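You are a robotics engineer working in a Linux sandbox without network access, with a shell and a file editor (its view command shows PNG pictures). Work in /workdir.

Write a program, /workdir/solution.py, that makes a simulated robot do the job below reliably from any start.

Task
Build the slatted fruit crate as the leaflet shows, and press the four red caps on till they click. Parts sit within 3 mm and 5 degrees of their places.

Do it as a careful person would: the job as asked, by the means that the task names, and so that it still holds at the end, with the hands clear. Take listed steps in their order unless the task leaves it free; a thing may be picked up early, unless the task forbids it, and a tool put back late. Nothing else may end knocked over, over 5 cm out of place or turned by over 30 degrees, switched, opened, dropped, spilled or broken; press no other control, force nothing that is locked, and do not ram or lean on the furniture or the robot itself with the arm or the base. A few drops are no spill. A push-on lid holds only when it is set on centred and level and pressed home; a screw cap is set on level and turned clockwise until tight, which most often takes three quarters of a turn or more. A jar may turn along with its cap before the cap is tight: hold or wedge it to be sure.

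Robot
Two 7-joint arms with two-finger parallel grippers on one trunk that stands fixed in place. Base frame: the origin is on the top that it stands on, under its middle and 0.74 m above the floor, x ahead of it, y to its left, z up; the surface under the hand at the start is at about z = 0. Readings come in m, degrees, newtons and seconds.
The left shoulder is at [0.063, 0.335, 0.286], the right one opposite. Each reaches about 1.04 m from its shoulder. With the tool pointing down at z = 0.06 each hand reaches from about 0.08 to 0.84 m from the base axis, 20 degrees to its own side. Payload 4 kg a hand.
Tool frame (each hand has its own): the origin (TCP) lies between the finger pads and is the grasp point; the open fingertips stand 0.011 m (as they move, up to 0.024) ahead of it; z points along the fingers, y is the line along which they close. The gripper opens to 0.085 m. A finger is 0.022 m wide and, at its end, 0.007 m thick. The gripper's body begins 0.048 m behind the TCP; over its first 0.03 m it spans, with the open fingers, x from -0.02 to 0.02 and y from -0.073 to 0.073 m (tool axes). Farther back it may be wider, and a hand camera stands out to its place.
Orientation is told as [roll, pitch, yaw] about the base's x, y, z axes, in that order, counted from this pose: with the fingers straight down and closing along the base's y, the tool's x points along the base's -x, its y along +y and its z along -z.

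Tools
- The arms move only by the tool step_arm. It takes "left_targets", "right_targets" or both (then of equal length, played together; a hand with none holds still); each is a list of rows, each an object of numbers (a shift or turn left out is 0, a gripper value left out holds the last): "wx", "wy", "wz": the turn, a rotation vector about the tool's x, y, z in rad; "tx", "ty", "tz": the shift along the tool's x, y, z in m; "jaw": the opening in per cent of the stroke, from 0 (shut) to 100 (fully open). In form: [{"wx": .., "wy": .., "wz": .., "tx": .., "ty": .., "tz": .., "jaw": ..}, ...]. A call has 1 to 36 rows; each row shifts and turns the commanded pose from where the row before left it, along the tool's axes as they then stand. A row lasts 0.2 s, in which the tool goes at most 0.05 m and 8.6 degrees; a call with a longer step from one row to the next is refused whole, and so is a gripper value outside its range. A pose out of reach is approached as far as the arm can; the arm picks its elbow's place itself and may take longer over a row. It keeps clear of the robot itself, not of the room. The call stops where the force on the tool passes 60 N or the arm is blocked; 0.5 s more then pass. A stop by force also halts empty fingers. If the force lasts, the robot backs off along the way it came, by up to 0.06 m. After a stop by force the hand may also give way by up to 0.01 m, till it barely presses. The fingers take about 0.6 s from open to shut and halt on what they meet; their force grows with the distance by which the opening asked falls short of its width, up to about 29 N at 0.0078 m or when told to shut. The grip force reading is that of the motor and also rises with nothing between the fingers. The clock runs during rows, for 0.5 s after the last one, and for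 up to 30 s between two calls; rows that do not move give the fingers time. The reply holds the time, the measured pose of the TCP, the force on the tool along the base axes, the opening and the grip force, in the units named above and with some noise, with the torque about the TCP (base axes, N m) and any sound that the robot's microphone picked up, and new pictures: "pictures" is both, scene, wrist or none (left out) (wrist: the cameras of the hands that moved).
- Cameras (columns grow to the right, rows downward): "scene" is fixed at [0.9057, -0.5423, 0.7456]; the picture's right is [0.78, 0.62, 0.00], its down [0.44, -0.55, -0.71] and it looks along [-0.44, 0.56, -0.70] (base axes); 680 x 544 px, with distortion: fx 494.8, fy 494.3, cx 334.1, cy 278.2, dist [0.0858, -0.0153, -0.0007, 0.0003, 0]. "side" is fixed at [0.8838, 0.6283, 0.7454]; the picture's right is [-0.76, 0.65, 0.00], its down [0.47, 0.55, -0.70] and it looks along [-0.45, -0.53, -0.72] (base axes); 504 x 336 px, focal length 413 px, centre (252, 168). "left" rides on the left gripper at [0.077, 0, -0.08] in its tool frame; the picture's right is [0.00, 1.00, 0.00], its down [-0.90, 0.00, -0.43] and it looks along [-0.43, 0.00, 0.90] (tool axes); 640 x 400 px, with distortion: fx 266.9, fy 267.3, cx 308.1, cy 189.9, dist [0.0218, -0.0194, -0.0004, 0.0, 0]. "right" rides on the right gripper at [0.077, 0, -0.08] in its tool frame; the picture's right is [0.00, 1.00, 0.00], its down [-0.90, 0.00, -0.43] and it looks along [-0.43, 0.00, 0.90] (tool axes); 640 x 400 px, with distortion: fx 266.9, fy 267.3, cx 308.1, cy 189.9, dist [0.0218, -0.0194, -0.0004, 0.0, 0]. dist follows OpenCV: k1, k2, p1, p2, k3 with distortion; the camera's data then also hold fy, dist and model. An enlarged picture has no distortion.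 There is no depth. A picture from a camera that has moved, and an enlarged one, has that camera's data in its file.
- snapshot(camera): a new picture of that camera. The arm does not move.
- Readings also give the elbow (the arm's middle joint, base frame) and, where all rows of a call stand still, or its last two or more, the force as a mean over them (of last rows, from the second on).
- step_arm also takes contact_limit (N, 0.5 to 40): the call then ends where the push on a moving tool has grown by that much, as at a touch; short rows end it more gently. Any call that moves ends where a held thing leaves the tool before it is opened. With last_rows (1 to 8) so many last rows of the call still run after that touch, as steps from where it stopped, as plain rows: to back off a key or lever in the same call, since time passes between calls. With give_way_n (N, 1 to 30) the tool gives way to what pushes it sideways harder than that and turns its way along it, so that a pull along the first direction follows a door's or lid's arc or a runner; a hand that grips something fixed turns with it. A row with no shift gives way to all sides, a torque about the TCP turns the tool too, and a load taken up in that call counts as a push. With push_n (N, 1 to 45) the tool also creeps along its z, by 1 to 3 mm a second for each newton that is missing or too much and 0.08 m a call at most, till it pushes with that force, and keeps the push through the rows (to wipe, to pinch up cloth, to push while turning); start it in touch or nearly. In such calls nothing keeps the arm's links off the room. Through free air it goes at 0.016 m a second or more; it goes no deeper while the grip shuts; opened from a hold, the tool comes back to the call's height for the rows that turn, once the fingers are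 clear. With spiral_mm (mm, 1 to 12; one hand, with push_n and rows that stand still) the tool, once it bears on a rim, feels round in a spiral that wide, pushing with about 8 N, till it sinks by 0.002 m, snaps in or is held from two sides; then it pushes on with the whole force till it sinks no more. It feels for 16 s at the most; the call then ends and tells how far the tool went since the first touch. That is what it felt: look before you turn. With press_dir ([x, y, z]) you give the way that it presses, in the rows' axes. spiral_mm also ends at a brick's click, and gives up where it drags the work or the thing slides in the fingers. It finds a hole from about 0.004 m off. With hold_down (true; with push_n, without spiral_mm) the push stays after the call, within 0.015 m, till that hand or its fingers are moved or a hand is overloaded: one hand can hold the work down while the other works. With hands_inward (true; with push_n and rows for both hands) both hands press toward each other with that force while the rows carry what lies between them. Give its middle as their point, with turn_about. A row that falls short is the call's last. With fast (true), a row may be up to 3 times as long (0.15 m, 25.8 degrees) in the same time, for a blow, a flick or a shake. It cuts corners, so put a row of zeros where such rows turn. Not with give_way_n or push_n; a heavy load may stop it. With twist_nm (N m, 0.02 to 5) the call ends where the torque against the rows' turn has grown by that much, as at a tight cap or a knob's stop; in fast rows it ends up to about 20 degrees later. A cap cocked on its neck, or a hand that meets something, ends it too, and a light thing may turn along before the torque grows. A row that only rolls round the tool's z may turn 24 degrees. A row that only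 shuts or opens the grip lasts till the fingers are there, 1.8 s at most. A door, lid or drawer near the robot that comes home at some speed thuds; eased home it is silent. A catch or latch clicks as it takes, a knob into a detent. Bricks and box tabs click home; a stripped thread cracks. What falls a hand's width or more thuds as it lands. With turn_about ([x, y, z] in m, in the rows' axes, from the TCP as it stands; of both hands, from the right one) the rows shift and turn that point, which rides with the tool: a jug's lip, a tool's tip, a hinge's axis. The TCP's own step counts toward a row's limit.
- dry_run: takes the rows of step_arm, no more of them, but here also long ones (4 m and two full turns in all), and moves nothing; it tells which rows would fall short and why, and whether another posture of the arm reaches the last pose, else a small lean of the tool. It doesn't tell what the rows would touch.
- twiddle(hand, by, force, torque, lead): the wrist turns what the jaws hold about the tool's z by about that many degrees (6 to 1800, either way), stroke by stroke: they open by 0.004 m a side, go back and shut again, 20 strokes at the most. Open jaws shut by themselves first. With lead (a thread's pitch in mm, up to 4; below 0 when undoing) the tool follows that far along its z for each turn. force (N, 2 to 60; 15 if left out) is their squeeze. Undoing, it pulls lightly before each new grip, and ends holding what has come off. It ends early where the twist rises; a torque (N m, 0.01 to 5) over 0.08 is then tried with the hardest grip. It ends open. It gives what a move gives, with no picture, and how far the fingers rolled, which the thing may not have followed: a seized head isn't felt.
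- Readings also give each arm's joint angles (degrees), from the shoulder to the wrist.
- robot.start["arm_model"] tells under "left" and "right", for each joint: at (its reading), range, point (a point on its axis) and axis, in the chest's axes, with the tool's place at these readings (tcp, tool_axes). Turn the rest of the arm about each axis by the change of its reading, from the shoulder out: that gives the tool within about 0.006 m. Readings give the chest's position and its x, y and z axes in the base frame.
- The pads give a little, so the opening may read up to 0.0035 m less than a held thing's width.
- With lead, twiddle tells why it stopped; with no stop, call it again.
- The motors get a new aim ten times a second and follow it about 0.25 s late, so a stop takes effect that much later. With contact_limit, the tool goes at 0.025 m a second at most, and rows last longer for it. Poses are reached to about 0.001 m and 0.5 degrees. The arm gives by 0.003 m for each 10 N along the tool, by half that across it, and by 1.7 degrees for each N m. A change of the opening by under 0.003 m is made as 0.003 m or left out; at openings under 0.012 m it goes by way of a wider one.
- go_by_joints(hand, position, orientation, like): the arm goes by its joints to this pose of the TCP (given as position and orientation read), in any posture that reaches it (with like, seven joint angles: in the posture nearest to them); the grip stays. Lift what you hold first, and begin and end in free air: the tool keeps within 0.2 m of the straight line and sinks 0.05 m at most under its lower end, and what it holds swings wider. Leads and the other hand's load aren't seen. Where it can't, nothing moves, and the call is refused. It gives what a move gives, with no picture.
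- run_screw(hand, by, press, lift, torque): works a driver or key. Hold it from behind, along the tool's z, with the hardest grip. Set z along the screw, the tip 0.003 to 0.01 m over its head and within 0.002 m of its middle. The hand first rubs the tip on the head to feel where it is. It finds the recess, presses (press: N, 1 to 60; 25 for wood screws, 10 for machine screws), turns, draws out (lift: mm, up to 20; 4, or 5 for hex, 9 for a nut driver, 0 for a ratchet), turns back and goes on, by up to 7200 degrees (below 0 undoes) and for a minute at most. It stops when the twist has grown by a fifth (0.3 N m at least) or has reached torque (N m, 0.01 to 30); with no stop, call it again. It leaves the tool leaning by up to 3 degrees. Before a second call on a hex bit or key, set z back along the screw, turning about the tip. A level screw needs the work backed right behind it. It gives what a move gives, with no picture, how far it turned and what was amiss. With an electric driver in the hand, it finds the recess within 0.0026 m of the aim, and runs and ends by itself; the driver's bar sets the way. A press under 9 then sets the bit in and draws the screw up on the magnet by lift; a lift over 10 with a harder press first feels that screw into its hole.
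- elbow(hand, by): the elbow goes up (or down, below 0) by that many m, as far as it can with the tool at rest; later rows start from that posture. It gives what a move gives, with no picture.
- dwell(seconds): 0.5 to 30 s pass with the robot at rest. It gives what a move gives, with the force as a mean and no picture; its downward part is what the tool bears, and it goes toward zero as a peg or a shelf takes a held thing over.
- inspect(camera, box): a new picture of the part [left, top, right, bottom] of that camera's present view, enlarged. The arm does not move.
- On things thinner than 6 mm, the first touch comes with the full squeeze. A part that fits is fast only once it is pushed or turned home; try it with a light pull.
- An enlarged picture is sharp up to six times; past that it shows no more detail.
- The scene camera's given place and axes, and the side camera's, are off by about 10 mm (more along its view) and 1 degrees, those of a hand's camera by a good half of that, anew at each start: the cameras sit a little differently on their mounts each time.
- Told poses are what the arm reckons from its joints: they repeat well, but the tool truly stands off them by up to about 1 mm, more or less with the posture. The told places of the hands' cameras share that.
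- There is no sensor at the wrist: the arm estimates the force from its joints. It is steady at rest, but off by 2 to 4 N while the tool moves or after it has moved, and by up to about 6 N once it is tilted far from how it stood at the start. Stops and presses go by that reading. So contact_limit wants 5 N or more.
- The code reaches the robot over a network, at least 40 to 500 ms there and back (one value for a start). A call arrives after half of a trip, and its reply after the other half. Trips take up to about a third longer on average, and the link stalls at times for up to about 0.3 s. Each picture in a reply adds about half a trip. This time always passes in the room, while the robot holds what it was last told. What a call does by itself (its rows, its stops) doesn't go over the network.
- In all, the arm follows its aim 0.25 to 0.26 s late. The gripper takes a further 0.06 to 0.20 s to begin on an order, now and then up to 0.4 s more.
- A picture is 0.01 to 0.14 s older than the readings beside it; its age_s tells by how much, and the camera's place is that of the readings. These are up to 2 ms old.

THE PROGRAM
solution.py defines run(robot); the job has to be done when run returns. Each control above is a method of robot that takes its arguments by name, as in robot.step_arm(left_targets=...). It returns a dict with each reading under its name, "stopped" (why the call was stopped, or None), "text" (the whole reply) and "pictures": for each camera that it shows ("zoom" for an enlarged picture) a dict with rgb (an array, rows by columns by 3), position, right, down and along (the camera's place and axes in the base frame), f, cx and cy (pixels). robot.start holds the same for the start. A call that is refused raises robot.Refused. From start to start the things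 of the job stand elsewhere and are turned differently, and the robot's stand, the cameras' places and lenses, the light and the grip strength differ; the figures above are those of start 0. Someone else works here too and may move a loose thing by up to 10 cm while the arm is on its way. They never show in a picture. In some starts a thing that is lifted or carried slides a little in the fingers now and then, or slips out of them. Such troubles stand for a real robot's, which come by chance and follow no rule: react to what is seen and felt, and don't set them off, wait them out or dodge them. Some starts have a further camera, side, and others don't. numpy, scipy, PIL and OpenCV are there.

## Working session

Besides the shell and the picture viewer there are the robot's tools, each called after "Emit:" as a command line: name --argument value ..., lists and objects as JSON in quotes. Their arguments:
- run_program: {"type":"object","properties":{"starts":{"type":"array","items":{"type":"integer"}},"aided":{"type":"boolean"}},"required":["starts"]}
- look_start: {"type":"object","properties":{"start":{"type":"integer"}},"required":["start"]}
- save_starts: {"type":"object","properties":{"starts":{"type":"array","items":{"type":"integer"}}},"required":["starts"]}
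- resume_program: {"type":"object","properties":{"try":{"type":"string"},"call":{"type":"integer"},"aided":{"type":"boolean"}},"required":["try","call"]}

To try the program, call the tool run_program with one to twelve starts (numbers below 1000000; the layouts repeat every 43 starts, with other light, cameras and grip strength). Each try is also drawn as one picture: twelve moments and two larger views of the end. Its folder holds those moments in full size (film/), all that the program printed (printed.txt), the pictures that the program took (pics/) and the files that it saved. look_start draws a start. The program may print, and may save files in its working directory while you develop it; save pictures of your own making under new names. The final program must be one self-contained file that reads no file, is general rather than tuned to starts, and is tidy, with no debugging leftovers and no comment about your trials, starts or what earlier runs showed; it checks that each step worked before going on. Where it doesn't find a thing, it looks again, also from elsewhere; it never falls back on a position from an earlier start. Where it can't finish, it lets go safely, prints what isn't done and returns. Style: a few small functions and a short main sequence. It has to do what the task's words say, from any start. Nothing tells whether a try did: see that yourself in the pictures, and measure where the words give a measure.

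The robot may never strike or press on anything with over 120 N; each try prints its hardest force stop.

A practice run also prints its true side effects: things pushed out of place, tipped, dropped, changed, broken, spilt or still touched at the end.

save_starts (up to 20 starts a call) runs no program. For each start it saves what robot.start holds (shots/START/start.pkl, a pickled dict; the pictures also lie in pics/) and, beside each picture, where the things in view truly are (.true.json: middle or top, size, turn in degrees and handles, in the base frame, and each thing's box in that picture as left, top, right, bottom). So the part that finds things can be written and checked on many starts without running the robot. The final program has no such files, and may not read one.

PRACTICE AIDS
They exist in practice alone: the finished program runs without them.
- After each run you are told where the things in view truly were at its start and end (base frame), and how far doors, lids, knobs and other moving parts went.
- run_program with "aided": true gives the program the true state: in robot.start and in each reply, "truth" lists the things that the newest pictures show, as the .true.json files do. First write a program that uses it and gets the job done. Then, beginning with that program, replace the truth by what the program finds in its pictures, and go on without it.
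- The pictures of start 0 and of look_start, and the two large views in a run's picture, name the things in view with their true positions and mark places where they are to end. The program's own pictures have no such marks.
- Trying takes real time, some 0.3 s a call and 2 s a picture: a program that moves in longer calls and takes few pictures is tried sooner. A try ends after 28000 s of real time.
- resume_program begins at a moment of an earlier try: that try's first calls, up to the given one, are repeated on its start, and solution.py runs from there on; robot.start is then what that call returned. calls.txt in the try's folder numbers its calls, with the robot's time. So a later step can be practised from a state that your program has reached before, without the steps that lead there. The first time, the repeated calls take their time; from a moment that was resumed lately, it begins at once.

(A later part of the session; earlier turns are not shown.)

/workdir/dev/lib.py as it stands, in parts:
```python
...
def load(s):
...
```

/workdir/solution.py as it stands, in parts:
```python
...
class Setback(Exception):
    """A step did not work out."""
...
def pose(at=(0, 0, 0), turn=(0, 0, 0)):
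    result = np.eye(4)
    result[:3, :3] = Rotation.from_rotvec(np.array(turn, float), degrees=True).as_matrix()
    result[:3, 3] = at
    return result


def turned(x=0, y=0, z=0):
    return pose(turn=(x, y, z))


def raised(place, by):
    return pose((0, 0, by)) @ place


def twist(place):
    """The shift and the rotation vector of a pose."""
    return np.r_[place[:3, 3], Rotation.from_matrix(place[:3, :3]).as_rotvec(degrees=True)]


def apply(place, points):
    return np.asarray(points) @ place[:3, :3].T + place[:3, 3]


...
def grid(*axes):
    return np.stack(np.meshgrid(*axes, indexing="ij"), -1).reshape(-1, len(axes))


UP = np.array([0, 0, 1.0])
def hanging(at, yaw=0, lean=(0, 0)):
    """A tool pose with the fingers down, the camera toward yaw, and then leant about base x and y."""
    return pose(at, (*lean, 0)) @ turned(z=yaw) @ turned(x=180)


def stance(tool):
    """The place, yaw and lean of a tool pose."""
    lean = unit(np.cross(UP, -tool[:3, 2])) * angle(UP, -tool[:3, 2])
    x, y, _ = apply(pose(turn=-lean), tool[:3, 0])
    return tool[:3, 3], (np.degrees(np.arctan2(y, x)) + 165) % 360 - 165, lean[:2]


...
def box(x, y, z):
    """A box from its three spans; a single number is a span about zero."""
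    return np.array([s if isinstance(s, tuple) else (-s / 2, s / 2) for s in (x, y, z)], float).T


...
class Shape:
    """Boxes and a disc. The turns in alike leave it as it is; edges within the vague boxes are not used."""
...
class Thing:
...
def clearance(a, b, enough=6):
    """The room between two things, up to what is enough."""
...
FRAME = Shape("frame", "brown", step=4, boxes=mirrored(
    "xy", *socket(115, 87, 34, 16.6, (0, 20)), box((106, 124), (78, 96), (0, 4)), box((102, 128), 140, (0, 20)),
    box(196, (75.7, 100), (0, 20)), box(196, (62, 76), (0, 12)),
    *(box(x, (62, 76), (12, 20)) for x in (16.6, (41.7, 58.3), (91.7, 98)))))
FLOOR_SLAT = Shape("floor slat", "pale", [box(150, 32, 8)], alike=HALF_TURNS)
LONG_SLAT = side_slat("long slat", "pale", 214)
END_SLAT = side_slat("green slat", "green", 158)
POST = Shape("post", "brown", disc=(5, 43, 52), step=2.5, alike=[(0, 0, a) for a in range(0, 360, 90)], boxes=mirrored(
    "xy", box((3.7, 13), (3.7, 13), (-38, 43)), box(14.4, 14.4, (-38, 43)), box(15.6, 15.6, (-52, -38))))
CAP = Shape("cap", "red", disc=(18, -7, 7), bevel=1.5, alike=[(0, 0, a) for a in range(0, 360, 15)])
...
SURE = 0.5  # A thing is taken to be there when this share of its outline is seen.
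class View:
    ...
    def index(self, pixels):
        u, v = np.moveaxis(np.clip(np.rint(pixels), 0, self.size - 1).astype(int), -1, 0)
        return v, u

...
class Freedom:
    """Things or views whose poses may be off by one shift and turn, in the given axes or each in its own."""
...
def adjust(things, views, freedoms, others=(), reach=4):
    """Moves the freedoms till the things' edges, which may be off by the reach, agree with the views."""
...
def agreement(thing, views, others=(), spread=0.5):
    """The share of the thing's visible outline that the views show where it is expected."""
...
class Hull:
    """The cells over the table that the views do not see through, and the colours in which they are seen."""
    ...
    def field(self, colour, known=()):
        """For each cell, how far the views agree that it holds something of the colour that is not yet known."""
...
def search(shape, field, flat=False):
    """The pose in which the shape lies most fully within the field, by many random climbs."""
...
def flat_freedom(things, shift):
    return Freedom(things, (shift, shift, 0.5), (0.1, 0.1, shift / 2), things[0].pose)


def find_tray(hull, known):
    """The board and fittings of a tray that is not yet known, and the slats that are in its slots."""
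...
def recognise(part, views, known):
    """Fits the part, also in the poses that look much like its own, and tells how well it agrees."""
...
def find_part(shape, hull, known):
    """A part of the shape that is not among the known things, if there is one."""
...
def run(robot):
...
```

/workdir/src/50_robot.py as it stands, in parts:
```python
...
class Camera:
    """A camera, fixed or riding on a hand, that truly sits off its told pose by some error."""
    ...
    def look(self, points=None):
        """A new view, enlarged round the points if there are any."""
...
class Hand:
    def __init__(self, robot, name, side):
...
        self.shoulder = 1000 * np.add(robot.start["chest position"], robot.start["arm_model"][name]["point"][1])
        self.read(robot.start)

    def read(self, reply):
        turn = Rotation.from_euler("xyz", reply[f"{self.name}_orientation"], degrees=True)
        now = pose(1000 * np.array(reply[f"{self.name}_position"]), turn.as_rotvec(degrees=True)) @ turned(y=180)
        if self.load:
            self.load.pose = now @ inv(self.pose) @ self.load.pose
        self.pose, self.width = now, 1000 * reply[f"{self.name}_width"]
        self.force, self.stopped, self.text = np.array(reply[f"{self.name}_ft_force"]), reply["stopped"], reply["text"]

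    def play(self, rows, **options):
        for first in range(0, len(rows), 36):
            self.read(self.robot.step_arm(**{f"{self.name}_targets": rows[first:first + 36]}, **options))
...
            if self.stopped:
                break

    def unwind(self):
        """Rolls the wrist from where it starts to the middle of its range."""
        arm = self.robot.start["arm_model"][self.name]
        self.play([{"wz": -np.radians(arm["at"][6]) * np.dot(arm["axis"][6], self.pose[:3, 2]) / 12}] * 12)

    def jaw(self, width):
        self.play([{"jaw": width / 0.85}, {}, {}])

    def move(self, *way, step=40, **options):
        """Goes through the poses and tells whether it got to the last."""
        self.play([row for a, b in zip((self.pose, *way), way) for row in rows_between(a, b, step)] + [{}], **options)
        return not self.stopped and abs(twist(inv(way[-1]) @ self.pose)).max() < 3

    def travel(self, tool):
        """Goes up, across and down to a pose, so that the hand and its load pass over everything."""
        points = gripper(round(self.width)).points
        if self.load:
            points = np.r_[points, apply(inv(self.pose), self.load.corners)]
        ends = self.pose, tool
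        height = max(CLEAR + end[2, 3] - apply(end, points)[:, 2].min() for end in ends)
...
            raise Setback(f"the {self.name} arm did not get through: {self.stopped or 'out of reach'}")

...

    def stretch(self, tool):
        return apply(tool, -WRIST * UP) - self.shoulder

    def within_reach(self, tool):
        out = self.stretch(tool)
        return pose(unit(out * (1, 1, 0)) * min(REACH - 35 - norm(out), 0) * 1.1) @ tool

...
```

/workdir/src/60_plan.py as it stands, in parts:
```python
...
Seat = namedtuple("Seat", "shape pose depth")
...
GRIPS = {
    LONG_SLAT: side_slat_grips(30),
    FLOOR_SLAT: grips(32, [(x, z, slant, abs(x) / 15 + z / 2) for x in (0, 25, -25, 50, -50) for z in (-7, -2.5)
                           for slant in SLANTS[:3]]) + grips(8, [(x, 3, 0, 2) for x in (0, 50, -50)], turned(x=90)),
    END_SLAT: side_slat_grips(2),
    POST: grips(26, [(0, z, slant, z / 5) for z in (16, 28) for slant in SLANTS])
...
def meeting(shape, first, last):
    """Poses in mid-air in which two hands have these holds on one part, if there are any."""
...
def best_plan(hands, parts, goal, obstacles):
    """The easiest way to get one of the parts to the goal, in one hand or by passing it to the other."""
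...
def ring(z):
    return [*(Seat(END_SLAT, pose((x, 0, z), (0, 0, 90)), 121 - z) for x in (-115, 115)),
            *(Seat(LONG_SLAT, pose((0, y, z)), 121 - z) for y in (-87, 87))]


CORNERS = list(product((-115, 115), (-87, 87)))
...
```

```bash
cd /workdir && cat > src/70_bench.py <<'E'
# ---------------------------------------------------------------- keeping track of the bench

def wall(name, place, *spans):
    return Thing(Shape(name, "table", [box(*spans)], step=100), place)


class Bench:
    """The robot, and what is known of the things before it."""

    def __init__(self, robot):
        self.hands = [Hand(robot, "right", -1), Hand(robot, "left", 1)]
        for hand in self.hands:
            hand.camera = Camera(robot, hand.name, self.hands, hand)
            hand.unwind()
        self.scene = Camera(robot, "scene", self.hands)
        self.frame = Thing(FRAME, search(FRAME, Hull([self.scene.look()]).field("brown"), flat=True))
        self.fitted, self.trays, self.loose = {}, [], []

    @property
    def crate(self):
        return [self.frame, *self.fitted.values()]

    @property
    def things(self):
        return self.crate + self.trays + self.loose

    @property
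    def extent(self):
        corners = np.vstack([thing.corners for thing in (self.frame, *self.trays)])
        return corners.min(0), corners.max(0)

    @property
    def obstacles(self):
        low, high = self.extent
        return [*self.things, wall("table", pose(), 3000, 3000, (-100, 0)),
                wall("leaflet", pose((low[0] - 10, self.frame.at[1], 0), (0, -18, 0)), (-300, 0), 700, (0, 280)),
                wall("furniture", pose((500, high[1] + 220, 0)), 1000, (0, 300), (0, 300))]

    def missing(self):
        return [shape for shape in GRIPS for _ in range(4 - sum(thing.shape is shape for thing in self.things))]

    def goal(self, seat):
        """The part as it is to sit; slats and caps go by their posts, which have some play."""
        goal = Thing(seat.shape, self.frame.pose @ seat.pose)
        tops = np.array([apply(inv(goal.pose) @ post.pose, 43 * UP) for post in self.crate
                         if post.shape is POST and seat.pose[2, 3] > 20 and clearance(goal, post) < 3])
        if len(tops) and seat.shape is not POST:
            slope = np.polyfit(tops[:, 0], tops[:, 1], 1)[0] if len(tops) == 2 else 0
            goal.pose = goal.pose @ pose(tops.mean(0) * (1, 1, 0), np.degrees(slope) * UP)
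        return goal

    def park(self, *, but=None):
        for hand in self.hands:
            rest = hanging((370, self.frame.at[1] + 520 * hand.side, 300))
            if hand is not but and norm(twist(inv(rest) @ hand.pose)) > 50:
                hand.travel(rest)


def look_around(bench, hand, spot, points=None, height=210, lean=0):
    """Views of a spot from three sides."""
    bench.park(but=hand)
    sides, views = [(-80, 70, 90), (70, 0, 0), (-80, -70, -90)], []
    for x, y, yaw in sides[::1 if stance(hand.pose)[1] > 0 else -1]:
        at = max(spot[0] + x, 370), spot[1] + y, height
        hand.travel(hand.within_reach(hanging(at, yaw, (-lean * np.sign(yaw), 0))))
        if hand.width < 80 and not hand.load:
            hand.jaw(85)
        views.append(hand.camera.look(points))
    return views


def place_crate(bench, views):
    """Puts the crate's model where the views show the frame."""
    seen = search(FRAME, Hull(views).field("brown"), flat=True)
    change = min((seen @ turned(z=yaw) @ inv(bench.frame.pose) for yaw in (0, 180)), key=lambda c: -c[0, 0])
    for thing in bench.crate:
        thing.pose = change @ thing.pose


def calibrate_hand(bench, hand, views):
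    """Finds how the hand's camera truly sits, from its views of the frame."""
    told = views[0].pose @ inv(hand.camera.error)
    if agreement(bench.frame, views, bench.crate, spread=1.5) < SURE:
        place_crate(bench, views)
    for reach in (25, 8, 2):
        adjust([bench.frame], views, [Freedom(views, 6, 1), flat_freedom(bench.crate, 10)], bench.crate, reach)
    log("calibrate", hand.name, twist(inv(told) @ views[0].pose), agreement(bench.frame, views, bench.crate))
    if agreement(bench.frame, views, bench.crate) < SURE:
        raise Setback(f"the {hand.name} camera does not find the frame")
    hand.camera.error = inv(told) @ views[0].pose


def calibrate_scene(bench):
    """Finds where the scene camera truly is, from the things that the hands' cameras have measured."""
    view = bench.scene.look(grid(*np.transpose(bench.extent)))
    if agreement(bench.frame, [view], bench.things, spread=1.5) < SURE:
        view.pose = pose(bench.frame.at - search(FRAME, Hull([view]).field("brown"), flat=True)[:3, 3]) @ view.pose
    for reach in (25, 8, 2):
        adjust(bench.things, [view], [Freedom([view], 20, 2)], reach=reach)
    bench.scene.error = inv(bench.scene.told) @ view.pose
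    log("scene", twist(bench.scene.error), agreement(bench.frame, [view], bench.things))
    show("scene", [view], bench.things)


def take_stock(bench, hull):
    for shape in dict.fromkeys(bench.missing()):
        while shape in bench.missing() and (part := find_part(shape, hull, bench.things)):
            bench.loose.append(part)


def survey(bench):
    """Finds everything afresh: the crate and what sits in it, the trays and the loose parts."""
    views, bench.trays, bench.loose = [], [], []
    for hand in bench.hands:
        own = look_around(bench, hand, bench.frame.at, height=190, lean=18)
        own += look_around(bench, hand, bench.frame.at + (30, 285 * hand.side, 0))
        calibrate_hand(bench, hand, own)
        views += own
    check_crate(bench, views)
    hull = Hull(views)
    for _ in range(2):
        things, slats = find_tray(hull, bench.things)
        bench.trays, bench.loose = bench.trays + things, bench.loose + slats
    take_stock(bench, hull)
    for x, y in ((110, 390), (170, 200), (-60, 370), (170, -200), (40, -400)):
        if bench.missing():
            views += look_around(bench, bench.hands[y > 0], bench.frame.at + (x, y, 0))
            take_stock(bench, Hull(views))
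    show("survey", views, bench.things)
    if bench.missing():
        raise Setback(f"a {bench.missing()[0].name} is nowhere to be seen")
    calibrate_scene(bench)


def misfit(part, goal):
    """How far a part is from its goal, as the larger of the shift and the turn."""
    return min(norm(twist(inv(goal.pose) @ part.pose @ turn).reshape(2, 3) * [(1, 1, 1), (1, 1, part.shape is not CAP)],
                    axis=1).max() for turn in part.shape.alike)


def check_crate(bench, views):
    """Measures the crate; a part that is not seen in its seat no longer counts as fitted."""
    adjust([bench.frame], views, [flat_freedom(bench.crate, 3)], bench.things)
    for number, part in list(bench.fitted.items()):
        adjust([part], views, [Freedom([part], 1, 1)], bench.things)
        goal = Thing(part.shape, bench.frame.pose @ SEATS[number].pose)
        log("check", number, round(agreement(part, views, bench.things), 2), round(misfit(part, goal), 2), apply(inv(goal.pose), part.at))
        if agreement(part, views, bench.things) < 0.3 or misfit(part, goal) > 2:
            del bench.fitted[number]


E
cat > src/80_work.py <<'E'
# ---------------------------------------------------------------- handling parts

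def in_hand(hand, reach):
    """A part can slide and swivel between the pads, but hardly across them."""
    return Freedom([hand.load], (reach, 0.5, reach), (0.4, reach, 0.2), hand.pose @ pose(12 * UP))


def grasp(bench, part, hold):
    hand = hold.hand
    hand.jaw(hold.opening)
    hand.travel(part.pose @ hold.grip.pose @ pose(-45 * UP))
    view = hand.camera.look(part.corners)
    adjust([part], [view], [Freedom([part], (2, 2, 0.1), 0.01, view.pose)], bench.things)
    log("grasp", part.shape.name, part.at, agreement(part, [view], bench.things))
    show("grasp", [view], [part], bench.things)
    if agreement(part, [view], bench.things, spread=1) < 0.35:
        raise Setback(f"the {part.shape.name} is no longer where it was")
    tool = part.pose @ hold.grip.pose
    if not hand.move(tool, step=3, contact_limit=8):
        hand.move(hand.pose @ pose(-1.5 * UP))
    if norm(hand.pose[:3, 3] - tool[:3, 3]) > 5:
        raise Setback(f"the fingers are blocked on their way to the {part.shape.name}")
    hand.jaw(0)
    if abs(hand.width - hold.grip.width) > 4:
        hand.jaw(hold.opening)
        raise Setback(f"the fingers missed the {part.shape.name}")
    hand.load, hand.hold, part.pose = part, hold, hand.pose @ inv(hold.grip.pose)


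def release(hand):
    hand.load = None
    hand.jaw(hand.hold.opening)
    hand.move(hand.pose @ pose(-45 * UP), step=8)


def pass_over(bench, plan):
    giver, taker = plan.first.hand, plan.last.hand
    giver.travel(plan.meeting[0])
    taker.jaw(plan.last.grip.width + 14)
    taker.travel(plan.meeting[1] @ pose(-80 * UP))
    views = [hand.camera.look(plan.part.corners) for hand in (giver, taker)]
    adjust([plan.part], views, [in_hand(giver, 15), Freedom(views[1:], 1, 0.01)], reach=15)
    show("pass", views, [plan.part])
    grip = plan.last.grip._replace(pose=plan.first.grip.pose @ inv(plan.meeting[0]) @ plan.meeting[1])
    grasp(bench, plan.part, plan.last._replace(grip=grip, opening=grip.width + 14))
    release(giver)


def sight(bench, hand, seat, reach):
    """Measures the part in the hand against the crate, from the hand's camera and from the scene camera."""
    part, goal = hand.load, bench.goal(seat)
    points = np.r_[part.corners, apply(raised(goal.pose, seat.depth), grid(*(seat.shape.bounds.T + (-20, 20))))]
    views = [hand.camera.look(points), bench.scene.look(points)]
    posts = [Freedom([post], (0.2, 0.2, 0.05), 0.2) for post in bench.crate if post.shape is POST]
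    adjust(bench.crate, views, [flat_freedom(bench.crate, 1), Freedom(views[1:], (2, 2, 0.5), 0.01), *posts], bench.things, 3)
    adjust([part], views, [in_hand(hand, reach)], bench.things, reach)
    log("sight", part.shape.name, "slip", twist(inv(hand.pose) @ part.pose @ hand.hold.grip.pose), "frame", twist(bench.frame.pose), np.array([agreement(t, [v], bench.things) for t in (part, bench.frame) for v in views]))
    show("sight", views, [part, *bench.crate], bench.things)
    return agreement(part, views, bench.things) > 0.4


def line_up(hand, place):
    """The arm lands a little differently each time: lands again till the load is well over its place."""
    for tries in range(20):
        off = abs(apply(inv(place), hand.load.corners) - hand.load.shape.corners)[:, :2]
        off = off[hand.load.corners[:, 2] < hand.load.at[2]].max()
        log("line_up", round(off, 2), twist(inv(place) @ hand.load.pose))
        if off < 0.2 + 0.015 * tries:
            break
        tool = hand.carrying(place)
        hand.move(raised(tool, 4) @ pose((2, 2, 0), (0.6, 0.6, 0.6)), tool)


def lower(hand, by, step, **options):
    """Lowers the hand, and tells how much of the way is left."""
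    aim = raised(hand.pose, -by)
    hand.move(aim, step=step, **options)
    log("lower", by, twist(inv(aim) @ hand.pose), hand.force)
    return hand.pose[2, 3] - aim[2, 3]


def insert(bench, hand, seat, turn):
    """Sets the part in the hand into its seat; turn is the way round that it is to sit."""
    def place(height):
        return raised(bench.goal(seat).pose @ turn, height)

    hand.travel(hand.carrying(place(seat.depth + 25)))
    for attempt in range(6):
        if not sight(bench, hand, seat, 15):
            continue
        hand.move(hand.carrying(place(seat.depth + 25)), hand.carrying(place(seat.depth + 3)), step=4, contact_limit=10)
        if sight(bench, hand, seat, 3):
            line_up(hand, place(seat.depth + 3))
            lower(hand, 8, 1, contact_limit=6)
            if not hand.stopped and lower(hand, hand.load.at[2] - place(-1)[2, 3], 2, contact_limit=10) < 2.5:
                return
        hand.move(raised(hand.pose, place(seat.depth + 25)[2, 3] - hand.load.at[2]), step=5)
    raise Setback(f"the {seat.shape.name} does not go into its seat")


def fit_part(bench, number):
    seat = SEATS[number]
    goal, parts = bench.goal(seat), [part for part in bench.loose if part.shape is seat.shape]
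    plan = best_plan(bench.hands, parts, goal, bench.obstacles)
    part = plan.part
    views = look_around(bench, plan.first.hand, part.at, apply(part.pose, grid(*(part.shape.bounds.T + (-15, 15)))))
    if recognise(part, views, bench.things) < SURE:
        raise Setback(f"the {part.shape.name} is no longer where it was")
    show("close", views, [part], bench.things)
    plan = best_plan(bench.hands, [part], goal, bench.obstacles)
    log("plan", number, plan.cost, [(h.hand.name, h.opening, stance(t.pose @ h.grip.pose)) for h, t in ((plan.first, part), (plan.last, goal))])
    bench.park(but=plan.first.hand)
    grasp(bench, part, plan.first)
    plan.first.hand.move(raised(plan.first.hand.pose, 30), step=4)
    if plan.meeting:
        pass_over(bench, plan)
    hand = plan.last.hand
    bench.park(but=hand)
    insert(bench, hand, seat, plan.last.grip.pose @ inv(hand.hold.grip.pose))
    hand.hold = plan.last
    release(hand)
    bench.loose.remove(part)
    bench.fitted[number] = part
    views = look_around(bench, hand, bench.frame.at, np.vstack([thing.corners for thing in bench.crate]), height=230)
    show("check", views, bench.crate)
    check_crate(bench, views)
    if number not in bench.fitted:
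        raise Setback(f"the {part.shape.name} does not sit right")


def run(robot):
    bench = Bench(robot)
    survey(bench)
    for number in range(len(SEATS)):
        fit_part(bench, number)
    bench.park()
E
python3 - <<'E'
s=open('/workdir/src/60_plan.py').read()
if 'SEATS' not in s:
    s=s[:s.index('STEPS = ')]+'''SEATS = [*(Seat(FLOOR_SLAT, pose((x, 0, 16), (0, 0, 90)), 8) for x in (-75, -25, 25, 75)),
         *(Seat(POST, pose((x, y, 58)), 14) for x, y in CORNERS), *ring(40), *ring(80),
         *(Seat(CAP, pose((x, y, 108)), 9) for x, y in CORNERS)]


'''
    a=s.index('    FLOOR_SLAT: grips'); b=s.index('    LONG_SLAT: side'); c=s.index('    END_SLAT: side')
    s=s[:a]+s[b:c]+s[a:b]+s[c:]
    open('/workdir/src/60_plan.py','w').write(s)
s=open('/workdir/src/50_robot.py').read()
if 'def carrying' not in s:
    s=s.replace('''        if not self.move(*(raised(end, max(height - end[2, 3], 0)) for end in ends), tool):
''','''        across = self.move(*(raised(end, max(height - end[2, 3], 0)) for end in ends))
        if not across or (height > tool[2, 3] and not self.move(tool, step=5, contact_limit=12)):
''')
    s=s.replace('''    def stretch(''','''    def carrying(self, place):
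        """The tool pose that has the load in this pose."""
        return place @ inv(self.load.pose) @ self.pose

    def stretch(''')
    s=s.replace("self.robot, self.name, self.side, self.load = robot, name, side, None","self.robot, self.name, self.side = robot, name, side\n        self.camera = self.load = self.hold = None")
    s=s.replace('''            if self.stopped:
                break
''','''            if self.load and self.width < self.hold.grip.width - 4.5:
                lost, self.load = self.load, None
                raise Setback(f"the {lost.shape.name} slipped out of the fingers")
            if self.stopped:
                break
''')
    open('/workdir/src/50_robot.py','w').write(s)
E
cat > dev/hooks.py <<'E'


import pickle as _pk, time as _time, traceback as _tb
np.set_printoptions(precision=2, suppress=True, linewidth=220, legacy='1.25')
_S = dict(n=0, t=0, f=None)
def log(*a):
    print(f"[{_S['n']} {_S['t']:.0f}s]", *[round(float(x), 2) if isinstance(x, float) else x for x in a], file=_S['f'], flush=True)
def show(tag, views, things, others=()):
    pack = lambda ts: [(t.shape.name, t.pose.copy()) for t in ts]
    _pk.dump(dict(n=_S['n'], tag=tag, things=pack(things), others=pack([t for t in others if t not in things]),
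                  views=[(v.n, v.pose.copy(), v.white, v.state) for v in views]), _S['p']); _S['p'].flush()
class _Robot:
    def __init__(s, robot): s.r, s.start = robot, robot.start
    def __getattr__(s, name):
        def call(**kw):
            r = getattr(s.r, name)(**kw); _S['n'] += 1; _S['t'] = r.get('t', _S['t'])
            extra = [l for l in r['text'].split('\n') if not l.startswith(('left', 'right', 'chest', 't:'))]
            if name != 'inspect' and (r['stopped'] or extra): log('  reply', name, r['stopped'], extra)
            return r
        return call
_look = Camera.look
def _look2(self, points=None):
    v = _look(self, points); v.n, v.white = _S['n'], self.white
    v.state = [(h.pose.copy(), h.width, h is not self.carrier) for h in self.hands]
    return v
Camera.look = _look2
_jaw = Hand.jaw
def _jaw2(self, w):
    _jaw(self, w)
    if w == 0: log('  jaw', self.name, self.width, self.force)
Hand.jaw = _jaw2
_init = Setback.__init__
def _init2(self, *a): _init(self, *a); log('SETBACK', *a)
Setback.__init__ = _init2
_run = run
def run(robot):
    _S['f'], _S['p'] = open('log.txt', 'w'), open('shows.pkl', 'wb'); t = _time.time()
    try: _run(_Robot(robot))
    except Exception as e: log(_tb.format_exc()); print('CRASH', repr(e)[:150])
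    log('end', round(_time.time() - t), 'real s; cpu', round(_time.process_time()))
E
cat src/*.py dev/hooks.py > solution.py; python3 -c "import solution"; wc -l src/*.py | tail -1
```

```text
 1037 total
```

Emit:
run_program --starts '[0]' --aided true

```text
start 0: the program ran to its end; ended at 439 s after 196 calls; force stops 0; side effects: none; picture: runs/012_start0/film.png
truly, at the start (base frame, m): crate bottom frame middle [0.461, 0.019, 0.01], turned 100.0 degrees; floor slat middle [0.573, -0.356, 0.02], turned 90.0 degrees; corner post middle [0.631, 0.211, 0.021], turned -5.0 degrees; long side slat middle [0.46, -0.275, 0.028], turned 90.0 degrees; green end slat middle [0.46, 0.28, 0.028], turned 90.0 degrees; floor slat middle [0.573, -0.302, 0.02], turned 90.0 degrees; corner post middle [0.505, 0.288, 0.06], turned -84.0 degrees; long side slat middle [0.425, -0.275, 0.028], turned 90.0 degrees; green end slat middle [0.425, 0.28, 0.028], turned 90.0 degrees; floor slat middle [0.573, -0.248, 0.02], turned 90.0 degrees; corner post middle [0.599, 0.409, 0.052], turned -133.0 degrees; long side slat middle [0.39, -0.275, 0.028], turned 90.0 degrees; green end slat middle [0.39, 0.28, 0.028], turned 90.0 degrees; floor slat middle [0.573, -0.194, 0.02], turned 90.0 degrees; corner post middle [0.546, 0.391, 0.052], turned -179.0 degrees; long side slat middle [0.355, -0.275, 0.028], turned 90.0 degrees
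truly, at the end (base frame, m): crate bottom frame middle [0.45, 0.088, 0.022], turned 180.0 degrees; floor slat middle [0.427, 0.065, 0.017], turned 177.0 degrees; corner post middle [0.631, 0.211, 0.021], turned -43.0 degrees; long side slat middle [0.46, -0.275, 0.028], turned 90.0 degrees; green end slat middle [0.46, 0.28, 0.028], turned 90.0 degrees; floor slat middle [0.378, 0.072, 0.018], turned 166.0 degrees; corner post middle [0.505, 0.288, 0.06], turned -84.0 degrees; long side slat middle [0.425, -0.275, 0.028], turned 90.0 degrees; green end slat middle [0.425, 0.28, 0.028], turned 90.0 degrees; floor slat middle [0.511, 0.085, 0.036], turned -170.0 degrees; corner post middle [0.599, 0.409, 0.052], turned -133.0 degrees; long side slat middle [0.39, -0.275, 0.028], turned 90.0 degrees; green end slat middle [0.39, 0.28, 0.028], turned 90.0 degrees; floor slat middle [0.537, 0.082, 0.039], turned 9.0 degrees; corner post middle [0.546, 0.391, 0.052], turned -179.0 degrees; long side slat middle [0.355, -0.275, 0.028], turned 90.0 degrees
CRASH Setback('the floor slat does not sit right')
```

```bash
cd /workdir; cat $(ls -d runs/*_start0 | tail -1)/log.txt | cut -c1-190 | head -70
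```

```text
[16 34s] calibrate right [-1.48 -1.17 -4.06  0.23  0.05  0.44] 0.94
[29 67s] calibrate left [  6.39  -1.47 -12.93  -0.06  -0.78  -0.16] 0.89
[29 67s] recognise post 0.86 [630.6  211.07  21.5 ] [ 1.   -0.03 -0.  ]
[29 67s] recognise post 0.81 [505.16 288.24  60.65] [-0.01 -0.    1.  ]
[29 67s] recognise post 0.75 [598.89 408.85  52.51] [-0.01 -0.    1.  ]
[29 67s] recognise post 0.42 [602.64 634.43  50.36] [-0.09 -0.94  0.33]
[29 67s] recognise post 0.7 [545.84 390.78  52.26] [-0.  0.  1.]
[29 67s] recognise cap 0.91 [659.42 162.8   10.48] [ 0.04 -0.23  0.97]
[29 67s] recognise cap 0.89 [595.66 340.33  15.31] [ 0.07 -0.02  1.  ]
[29 67s] recognise cap 0.9 [671.07 263.86  10.57] [ 0.24 -0.    0.97]
[29 67s] recognise cap 0.85 [321.23 363.74  10.99] [-0.31  0.01  0.95]
[30 67s] scene [ 3.41  0.68  1.66 -0.17  0.39  0.97] 0.92
[37 118s] recognise floor slat 0.98 [ 573.8  -193.72   18.85] [-0. -0.  1.]
[37 118s] plan 0 6.64 [('right', 44, (array([ 573.74, -193.78,   39.92]), -0.05786306189088464, array([ 0.15, -0.15]))), ('right', 36, (array([473.6 , -55.16,  36.78]), 9.78164826541402, arr
[41 129s] grasp floor slat [ 573.72 -194.21   18.87] 0.98
[43 135s]   jaw right 32.0 [ 0.5 -0.1  0.4]
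[48 145s] sight floor slat slip [-0.73  0.5  -0.21 -0.09 -0.05  0.15] frame [461.4   18.73  -0.78   0.    -0.1   99.78] [0.98 0.97 0.97 0.98]
[51 148s] sight floor slat slip [-0.73  0.53 -0.06 -0.08 -0.09  0.19] frame [461.34  18.61  -0.94  -0.    -0.13  99.77] [0.98 0.98 0.97 0.99]
[51 148s] line_up 0.43 [ 0.36  0.13 -0.48 -0.35 -0.12  0.24]
[52 151s] line_up 0.45 [-0.1  -0.12  0.32  0.15  0.08 -0.26]
[53 152s] line_up 0.62 [ 0.18 -0.43 -0.18  0.25 -0.01 -0.16]
[54 154s] line_up 0.83 [-0.72 -0.21 -0.17 -0.35  0.18  0.34]
[55 156s] line_up 0.37 [ 0.03  0.13  0.52  0.35  0.09 -0.16]
[56 157s] line_up 0.78 [ 0.24  0.58 -0.28 -0.05 -0.22 -0.16]
[57 159s] line_up 0.98 [-0.09 -0.51  0.22 -0.35 -0.02  0.34]
[58 160s] line_up 0.43 [-0.1  -0.36 -0.08  0.05 -0.02 -0.06]
[59 162s] line_up 0.61 [ 0.6   0.17  0.02  0.15 -0.01 -0.06]
[60 164s] line_up 0.7 [-0.68  0.39  0.22  0.15 -0.01 -0.06]
[61 165s] line_up 0.69 [ 0.11 -0.51  0.12  0.05  0.19  0.14]
[62 167s] line_up 0.64 [ 0.12  0.33  0.02 -0.45  0.08 -0.26]
[63 169s] line_up 0.48 [-0.45 -0.18  0.02  0.35 -0.11  0.14]
[64 170s] line_up 0.55 [ 0.5  -0.16 -0.28 -0.25 -0.12  0.14]
[65 172s] line_up 0.44 [-0.37 -0.16  0.42 -0.05  0.28 -0.16]
[66 174s] line_up 0.95 [ 0.36  0.73 -0.09  0.15 -0.22 -0.16]
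[67 175s] line_up 0.79 [ 0.28 -0.49 -0.18  0.15 -0.01  0.24]
[68 177s] line_up 0.75 [-0.42  0.73  0.13 -0.45  0.08  0.04]
[69 178s] line_up 0.28 [ 0.19 -0.1   0.12  0.05 -0.11  0.14]
[70 181s] lower 8 [-0.17  0.38  0.2   0.1   0.    0.  ] [-1.2 -0.6 -0.1]
[71 183s] lower 3.92 [ 0.11  0.   -2.42 -0.1   0.1  -0.  ] [-0.4  0.   3.2]
[80 200s] check 0 0.89 0.43 [-0.34 -0.25 -0.07]
[86 213s] recognise floor slat 0.98 [ 573.38 -248.01   18.63] [-0. -0.  1.]
[86 213s] plan 1 -1.34 [('right', 44, (array([ 573.32, -248.02,   35.23]), -0.033529141292831355, array([-0.05, -0.07]))), ('right', 38, (array([465.57,  -6.68,  31.98]), 9.705439655058143, 
[90 224s] grasp floor slat [ 573.64 -247.97   18.53] 0.98
[92 230s]   jaw right 32.0 [-0.3 -0.4  0.2]
[97 241s] sight floor slat slip [ 0.51  0.49 -0.83 -0.03 -0.28  0.02] frame [461.54  17.51  -1.1    0.01  -0.15  99.77] [0.98 0.96 0.91 0.97]
[100 244s] sight floor slat slip [ 0.47  0.54 -0.63 -0.03 -0.26  0.01] frame [461.58  17.79  -0.89   0.03  -0.15  99.77] [0.98 0.98 0.96 0.96]
[100 244s] line_up 0.28 [-0.25  0.07 -0.6  -0.44  0.15 -0.08]
[101 246s] line_up 0.63 [ 0.08  0.05 -0.21  0.36 -0.05  0.42]
[102 248s] line_up 0.72 [-0.29 -0.46 -0.1  -0.24 -0.06 -0.18]
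[103 250s] line_up 0.56 [-0.17  0.4   0.3  -0.04 -0.35  0.12]
[104 251s] line_up 0.81 [ 0.28 -0.58  0.49  0.06 -0.06 -0.18]
[105 253s] line_up 0.33 [-0.    0.16 -0.41  0.06  0.35  0.12]
[106 255s] line_up 0.54 [-0.18  0.38 -0.21 -0.04  0.05  0.12]
[107 256s] line_up 0.24 [ 0.14 -0.08 -0.11 -0.04  0.05  0.12]
[108 259s] lower 8 [ 0.18  0.13  0.   -0.    0.   -0.  ] [-0.5  0.5 -0.8]
[109 261s] lower 3.89 [ 0.19 -0.48 -0.59 -0.    0.    0.1 ] [0.8 1.3 0.9]
[118 278s] check 0 0.87 0.54 [-0.52 -0.13 -0.02]
[118 278s] check 1 0.88 0.8 [-0.78 -0.15 -0.06]
[124 291s] recognise floor slat 0.99 [ 573.78 -356.14   18.56] [-0. -0.  1.]
[124 291s] plan 2 -1.21 [('right', 44, (array([ 573.78, -356.18,   35.13]), -0.054621619669859456, array([ 0.15, -0.01]))), ('right', 38, (array([457.17,  42.86,  31.65]), 9.71830760463041, 
[128 302s] grasp floor slat [ 573.87 -356.43   18.53] 0.98
[130 308s]   jaw right 32.0 [ 0.5  1.7 -0.6]
[135 320s] sight floor slat slip [-1.58  0.46 -0.13 -0.09 -0.01  0.06] frame [461.54  17.63  -1.11   0.    -0.19  99.76] [0.96 0.98 0.98 0.96]
[138 323s] sight floor slat slip [-1.53  0.49 -0.14 -0.15 -0.    0.07] frame [461.42  17.54  -1.18   0.03  -0.19  99.76] [0.98 0.96 0.97 0.94]
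[138 323s] line_up 0.38 [ 0.38 -0.21  0.19  0.02  0.11 -0.03]
[139 326s] line_up 0.35 [ 0.3  -0.12 -0.53 -0.18 -0.59 -0.03]
[140 327s] line_up 0.57 [-0.06  0.45 -0.11  0.32  0.21  0.07]
[141 329s] line_up 0.17 [ 0.03 -0.07 -0.11 -0.08  0.01  0.07]
[142 332s] lower 8 [-0.12  0.08 -0.    0.   -0.    0.  ] [-0.2  1.2 -0.1]
[143 333s] lower 3.89 [ 0.31 -0.05 -0.89  0.1  -0.   -0.  ] [-0.1 -0.2  1.8]
```

```bash
cd /workdir && ls && wc -l src/*.py dev/hooks.py && cat src/10_geometry.py src/20_shapes.py src/25_models.py
```

```text
dev
mont.py
old
pics
runs
shots
showL.py
solution.py
src
start0
tools_list.py
v
   77 src/10_geometry.py
  113 src/20_shapes.py
   49 src/25_models.py
  182 src/30_vision.py
  114 src/40_search.py
  115 src/50_robot.py
  100 src/60_plan.py
  151 src/70_bench.py
  136 src/80_work.py
   40 dev/hooks.py
 1077 total
"""Builds the slatted fruit crate. Lengths are in mm, angles in degrees, poses are 4 x 4 matrices.

Every part is a model made of boxes and discs. The models are found by their colour and measured by
their edges; a part in the hand is lined up with its seat in pictures that show both.
"""
from collections import namedtuple
from functools import cache
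from itertools import combinations, product

import cv2
import numpy as np
from numpy.linalg import inv, norm
from scipy import ndimage
from scipy.spatial.transform import Rotation


class Setback(Exception):
    """A step did not work out."""


# ---------------------------------------------------------------- poses

def pose(at=(0, 0, 0), turn=(0, 0, 0)):
    result = np.eye(4)
    result[:3, :3] = Rotation.from_rotvec(np.array(turn, float), degrees=True).as_matrix()
    result[:3, 3] = at
    return result


def turned(x=0, y=0, z=0):
    return pose(turn=(x, y, z))


def raised(place, by):
    return pose((0, 0, by)) @ place


def twist(place):
    """The shift and the rotation vector of a pose."""
    return np.r_[place[:3, 3], Rotation.from_matrix(place[:3, :3]).as_rotvec(degrees=True)]


def apply(place, points):
    return np.asarray(points) @ place[:3, :3].T + place[:3, 3]


def unit(vectors):
    return vectors / np.maximum(norm(vectors, axis=-1, keepdims=True), 1e-9)


def dot(a, b):
    return (a * b).sum(-1)


def angle(a, b):
    return np.degrees(np.arctan2(norm(np.cross(a, b)), np.dot(a, b)))


def grid(*axes):
    return np.stack(np.meshgrid(*axes, indexing="ij"), -1).reshape(-1, len(axes))


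UP = np.array([0, 0, 1.0])


def hanging(at, yaw=0, lean=(0, 0)):
    """A tool pose with the fingers down, the camera toward yaw, and then leant about base x and y."""
    return pose(at, (*lean, 0)) @ turned(z=yaw) @ turned(x=180)


def stance(tool):
    """The place, yaw and lean of a tool pose."""
    lean = unit(np.cross(UP, -tool[:3, 2])) * angle(UP, -tool[:3, 2])
    x, y, _ = apply(pose(turn=-lean), tool[:3, 0])
    return tool[:3, 3], (np.degrees(np.arctan2(y, x)) + 165) % 360 - 165, lean[:2]


# ---------------------------------------------------------------- models

def box(x, y, z):
    """A box from its three spans; a single number is a span about zero."""
    return np.array([s if isinstance(s, tuple) else (-s / 2, s / 2) for s in (x, y, z)], float).T


def mirrored(axes, *boxes):
    signs = product(*[(1, -1) if axis in axes else (1,) for axis in "xyz"])
    return list(np.unique([np.sort(b * s, axis=0) + 0.0 for s in signs for b in boxes], axis=0))


def socket(x, y, outer, inner, z):
    o, i = outer / 2, inner / 2
    return [b + (x, y, 0) for b in mirrored("xy", box((i, o), outer, z), box(inner, (i, o), z))]


def gap(boxes, points):
    """How far each point is from the nearest of the boxes; below zero within one."""
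    least = np.full(points.shape[:-1], np.inf)
    for low, high in boxes:
        least = np.minimum(least, np.maximum(low - points, points - high).max(-1))
    return least


def box_edges(boxes, step):
    """Points on the outer edges of a union of boxes, each with the normals of its two faces."""
    edges = []
    for b, (i, j), (si, sj) in product(boxes, combinations(range(3), 2), product((0, 1), repeat=2)):
        k = 3 - i - j
        count = max(2, round((b[1, k] - b[0, k]) / step))
        points = np.zeros((count, 3))
        points[:, i], points[:, j] = b[si, i], b[sj, j]
        points[:, k] = np.linspace(*b[:, k], 2 * count + 1)[1::2]
        m, n = np.eye(3)[i] * (2 * si - 1), np.eye(3)[j] * (2 * sj - 1)
        outer = np.all([gap(boxes, points + 0.1 * d) > 0 for d in (m + n, m - n, n - m)], 0)
        edges += [(p, m, n) for p in points[outer]]
    return edges


def disc_edges(radius, low, high):
    edges = []
    for around in range(0, 360, 8):
        before, out, after = (turned(z=around + d)[:3, 0] for d in (-4, 0, 4))
        edges += [(out * radius + UP * high, out, UP), (out * radius + UP * low, out, -UP)]
        edges += [(out * radius + UP * z, before, after) for z in np.arange(low + 2, high - 2, 2)]
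    return edges


class Shape:
    """Boxes and a disc. The turns in alike leave it as it is; edges within the vague boxes are not used."""

    def __init__(self, name, colour, boxes=(), disc=None, step=3, bevel=0.5, alike=((0, 0, 0),), vague=()):
        self.name, self.colour, self.bevel = name, colour, bevel
        self.alike = [turned(*t) for t in alike]
        edges = box_edges(boxes, step)
        if disc:
            edges += disc_edges(*disc)
            boxes = [*boxes, *(box(*2 * disc[0] * turned(z=a)[:2, 0], disc[1:]) for a in (15, 35, 55, 75))]
        self.boxes, edges = np.array(boxes), np.array(edges)
        self.edges = edges[gap(vague, edges[:, 0]) > 0]
        self.points = self.edges[:, 0]
        self.bounds = np.array([self.points.min(0), self.points.max(0)])
        self.corners, self.box_corners = grid(*self.bounds.T), np.array([grid(*b.T) for b in self.boxes])
        self.feelers = np.vstack([self.points, *self.box_corners])


class Thing:
    def __init__(self, shape, place):
        self.shape, self.pose = shape, place

    @property
    def at(self):
        return self.pose[:3, 3]

    @property
    def corners(self):
        return apply(self.pose, self.shape.corners)

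    @property
    def points(self):
        return apply(self.pose, self.shape.points)

    def gap(self, points):
        return gap(self.shape.boxes, apply(inv(self.pose), points))

    def hides(self, eye, points, slack=0):
        """Which of the points this thing covers, from more than the slack before them, as seen from the eye."""
        eye, points = apply(inv(self.pose), eye), apply(inv(self.pose), points)
        pace, far = 1 / unit(points - eye + 1e-9), norm(points - eye, axis=1) - slack

        def crosses(boxes, rays):
            a, b = ((boxes[:, k, :, None] - eye[:, None]) * pace[rays].T for k in (0, 1))
            enter, leave = np.minimum(a, b).max(1), np.maximum(a, b).min(1)
            return ((enter < leave) & (enter < far[rays]) & (enter > 0)).any(0)

        hidden = crosses(self.shape.bounds[None], slice(None))
        if hidden.any():
            hidden[hidden] = crosses(self.shape.boxes, hidden)
        return hidden


def clearance(a, b, enough=6):
    """The room between two things, up to what is enough."""
    least = enough
    for one, other in ((a, b), (b, a)):
        points = apply(inv(one.pose) @ other.pose, other.shape.feelers)
        points = points[gap([one.shape.bounds], points) < enough]
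        if len(points):
            least = min(least, gap(one.shape.boxes, points).min())
    return least


def side_slat(name, colour, length):
    end, ramp = box((length / 2 - 22, length / 2), 6, 40), box((length / 2 - 31, length / 2 - 21), 8, 42)
    return Shape(name, colour, mirrored("x", box(length - 44, 6, 30), end), alike=HALF_TURNS, vague=mirrored("x", ramp))


def tray(name, width, slat, fittings, slots=()):
    jaws = [box(7, 12, (8, 21)) + (x + side, slat.bounds[1, 0] - 11, 0) for x in RACK for side in (-7, 7)]
    return Tray(Shape(name, "blue", [box(320, width, (0, 8))], step=6),
                Shape(name + " fittings", "pale", mirrored("y", *jaws, *fittings), step=4),
                [*slots, *((slat, pose((x, 0, 28), (0, 0, 90))) for x in RACK)])


def fingertip(width):
    """How far the fingertips stand ahead of the TCP at this opening."""
    return np.sqrt(57.5 ** 2 - (width / 2 - 5.7) ** 2) - 33


@cache
def gripper(width, with_body=True):
    y, t = width / 2, fingertip(width)
    finger = [box(23, (y, y + 7.5), (t - 38, t)), box(16, (y + 7, y + 11), (t - 45, t - 8)),
              box(16, (y + 7, y + 15), (t - 45, t - 20)), box(40, (y + 1, y + 15), (t - 70, t - 37)),
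              box(28, (y, y + 33), (t - 70, t - 41))]
    body = [box(40, 2 * y + 76, (-90, -52)), box(80, 120, (-105, -78)), box(96, 96, (-340, -100)),
            box((-66, 0), 70, (-130, -83)), box((0, 82), 104, (-170, -130)), box((66, 104), 44, (-125, -74))]
    return Shape("hand", "black", mirrored("y", *finger, *body * with_body), step=8)


Tray = namedtuple("Tray", "board fittings slots")
HALF_TURNS = [(0, 0, 0), (180, 0, 0), (0, 180, 0), (0, 0, 180)]
RACK = (-140, -105, -70, -35)
FRAME = Shape("frame", "brown", step=4, boxes=mirrored(
    "xy", *socket(115, 87, 34, 16.6, (0, 20)), box((106, 124), (78, 96), (0, 4)), box((102, 128), 140, (0, 20)),
    box(196, (75.7, 100), (0, 20)), box(196, (62, 76), (0, 12)),
    *(box(x, (62, 76), (12, 20)) for x in (16.6, (41.7, 58.3), (91.7, 98)))))
FLOOR_SLAT = Shape("floor slat", "pale", [box(150, 32, 8)], alike=HALF_TURNS)
LONG_SLAT = side_slat("long slat", "pale", 214)
END_SLAT = side_slat("green slat", "green", 158)
POST = Shape("post", "brown", disc=(5, 43, 52), step=2.5, alike=[(0, 0, a) for a in range(0, 360, 90)], boxes=mirrored(
    "xy", box((3.7, 13), (3.7, 13), (-38, 43)), box(14.4, 14.4, (-38, 43)), box(15.6, 15.6, (-52, -38))))
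CAP = Shape("cap", "red", disc=(18, -7, 7), bevel=1.5, alike=[(0, 0, a) for a in range(0, 360, 15)])
LOOK_ALIKE = {POST: [turned(z=45), pose(10 * UP), pose(-10 * UP), *(pose(z * UP, (180, 0, 0)) for z in (-9, 12, 3))],
              CAP: [turned(x=60), turned(y=60)],
              **dict.fromkeys((FLOOR_SLAT, LONG_SLAT, END_SLAT), [turned(x=60), pose((15, 0, 0)), pose((-15, 0, 0))])}
WOOD_TRAY = tray("wood tray", 228, LONG_SLAT, [box(8, 210, (8, 16)) + (x, 0, 0) for x in (25.5, 130.5)],
                 [(FLOOR_SLAT, pose((78, y, 20))) for y in (-81, -27, 27, 81)])
POST_TRAY = tray("post tray", 200, END_SLAT, [b for y in (26, 78) for b in socket(40, y, 34, 17, (8, 24))])
```

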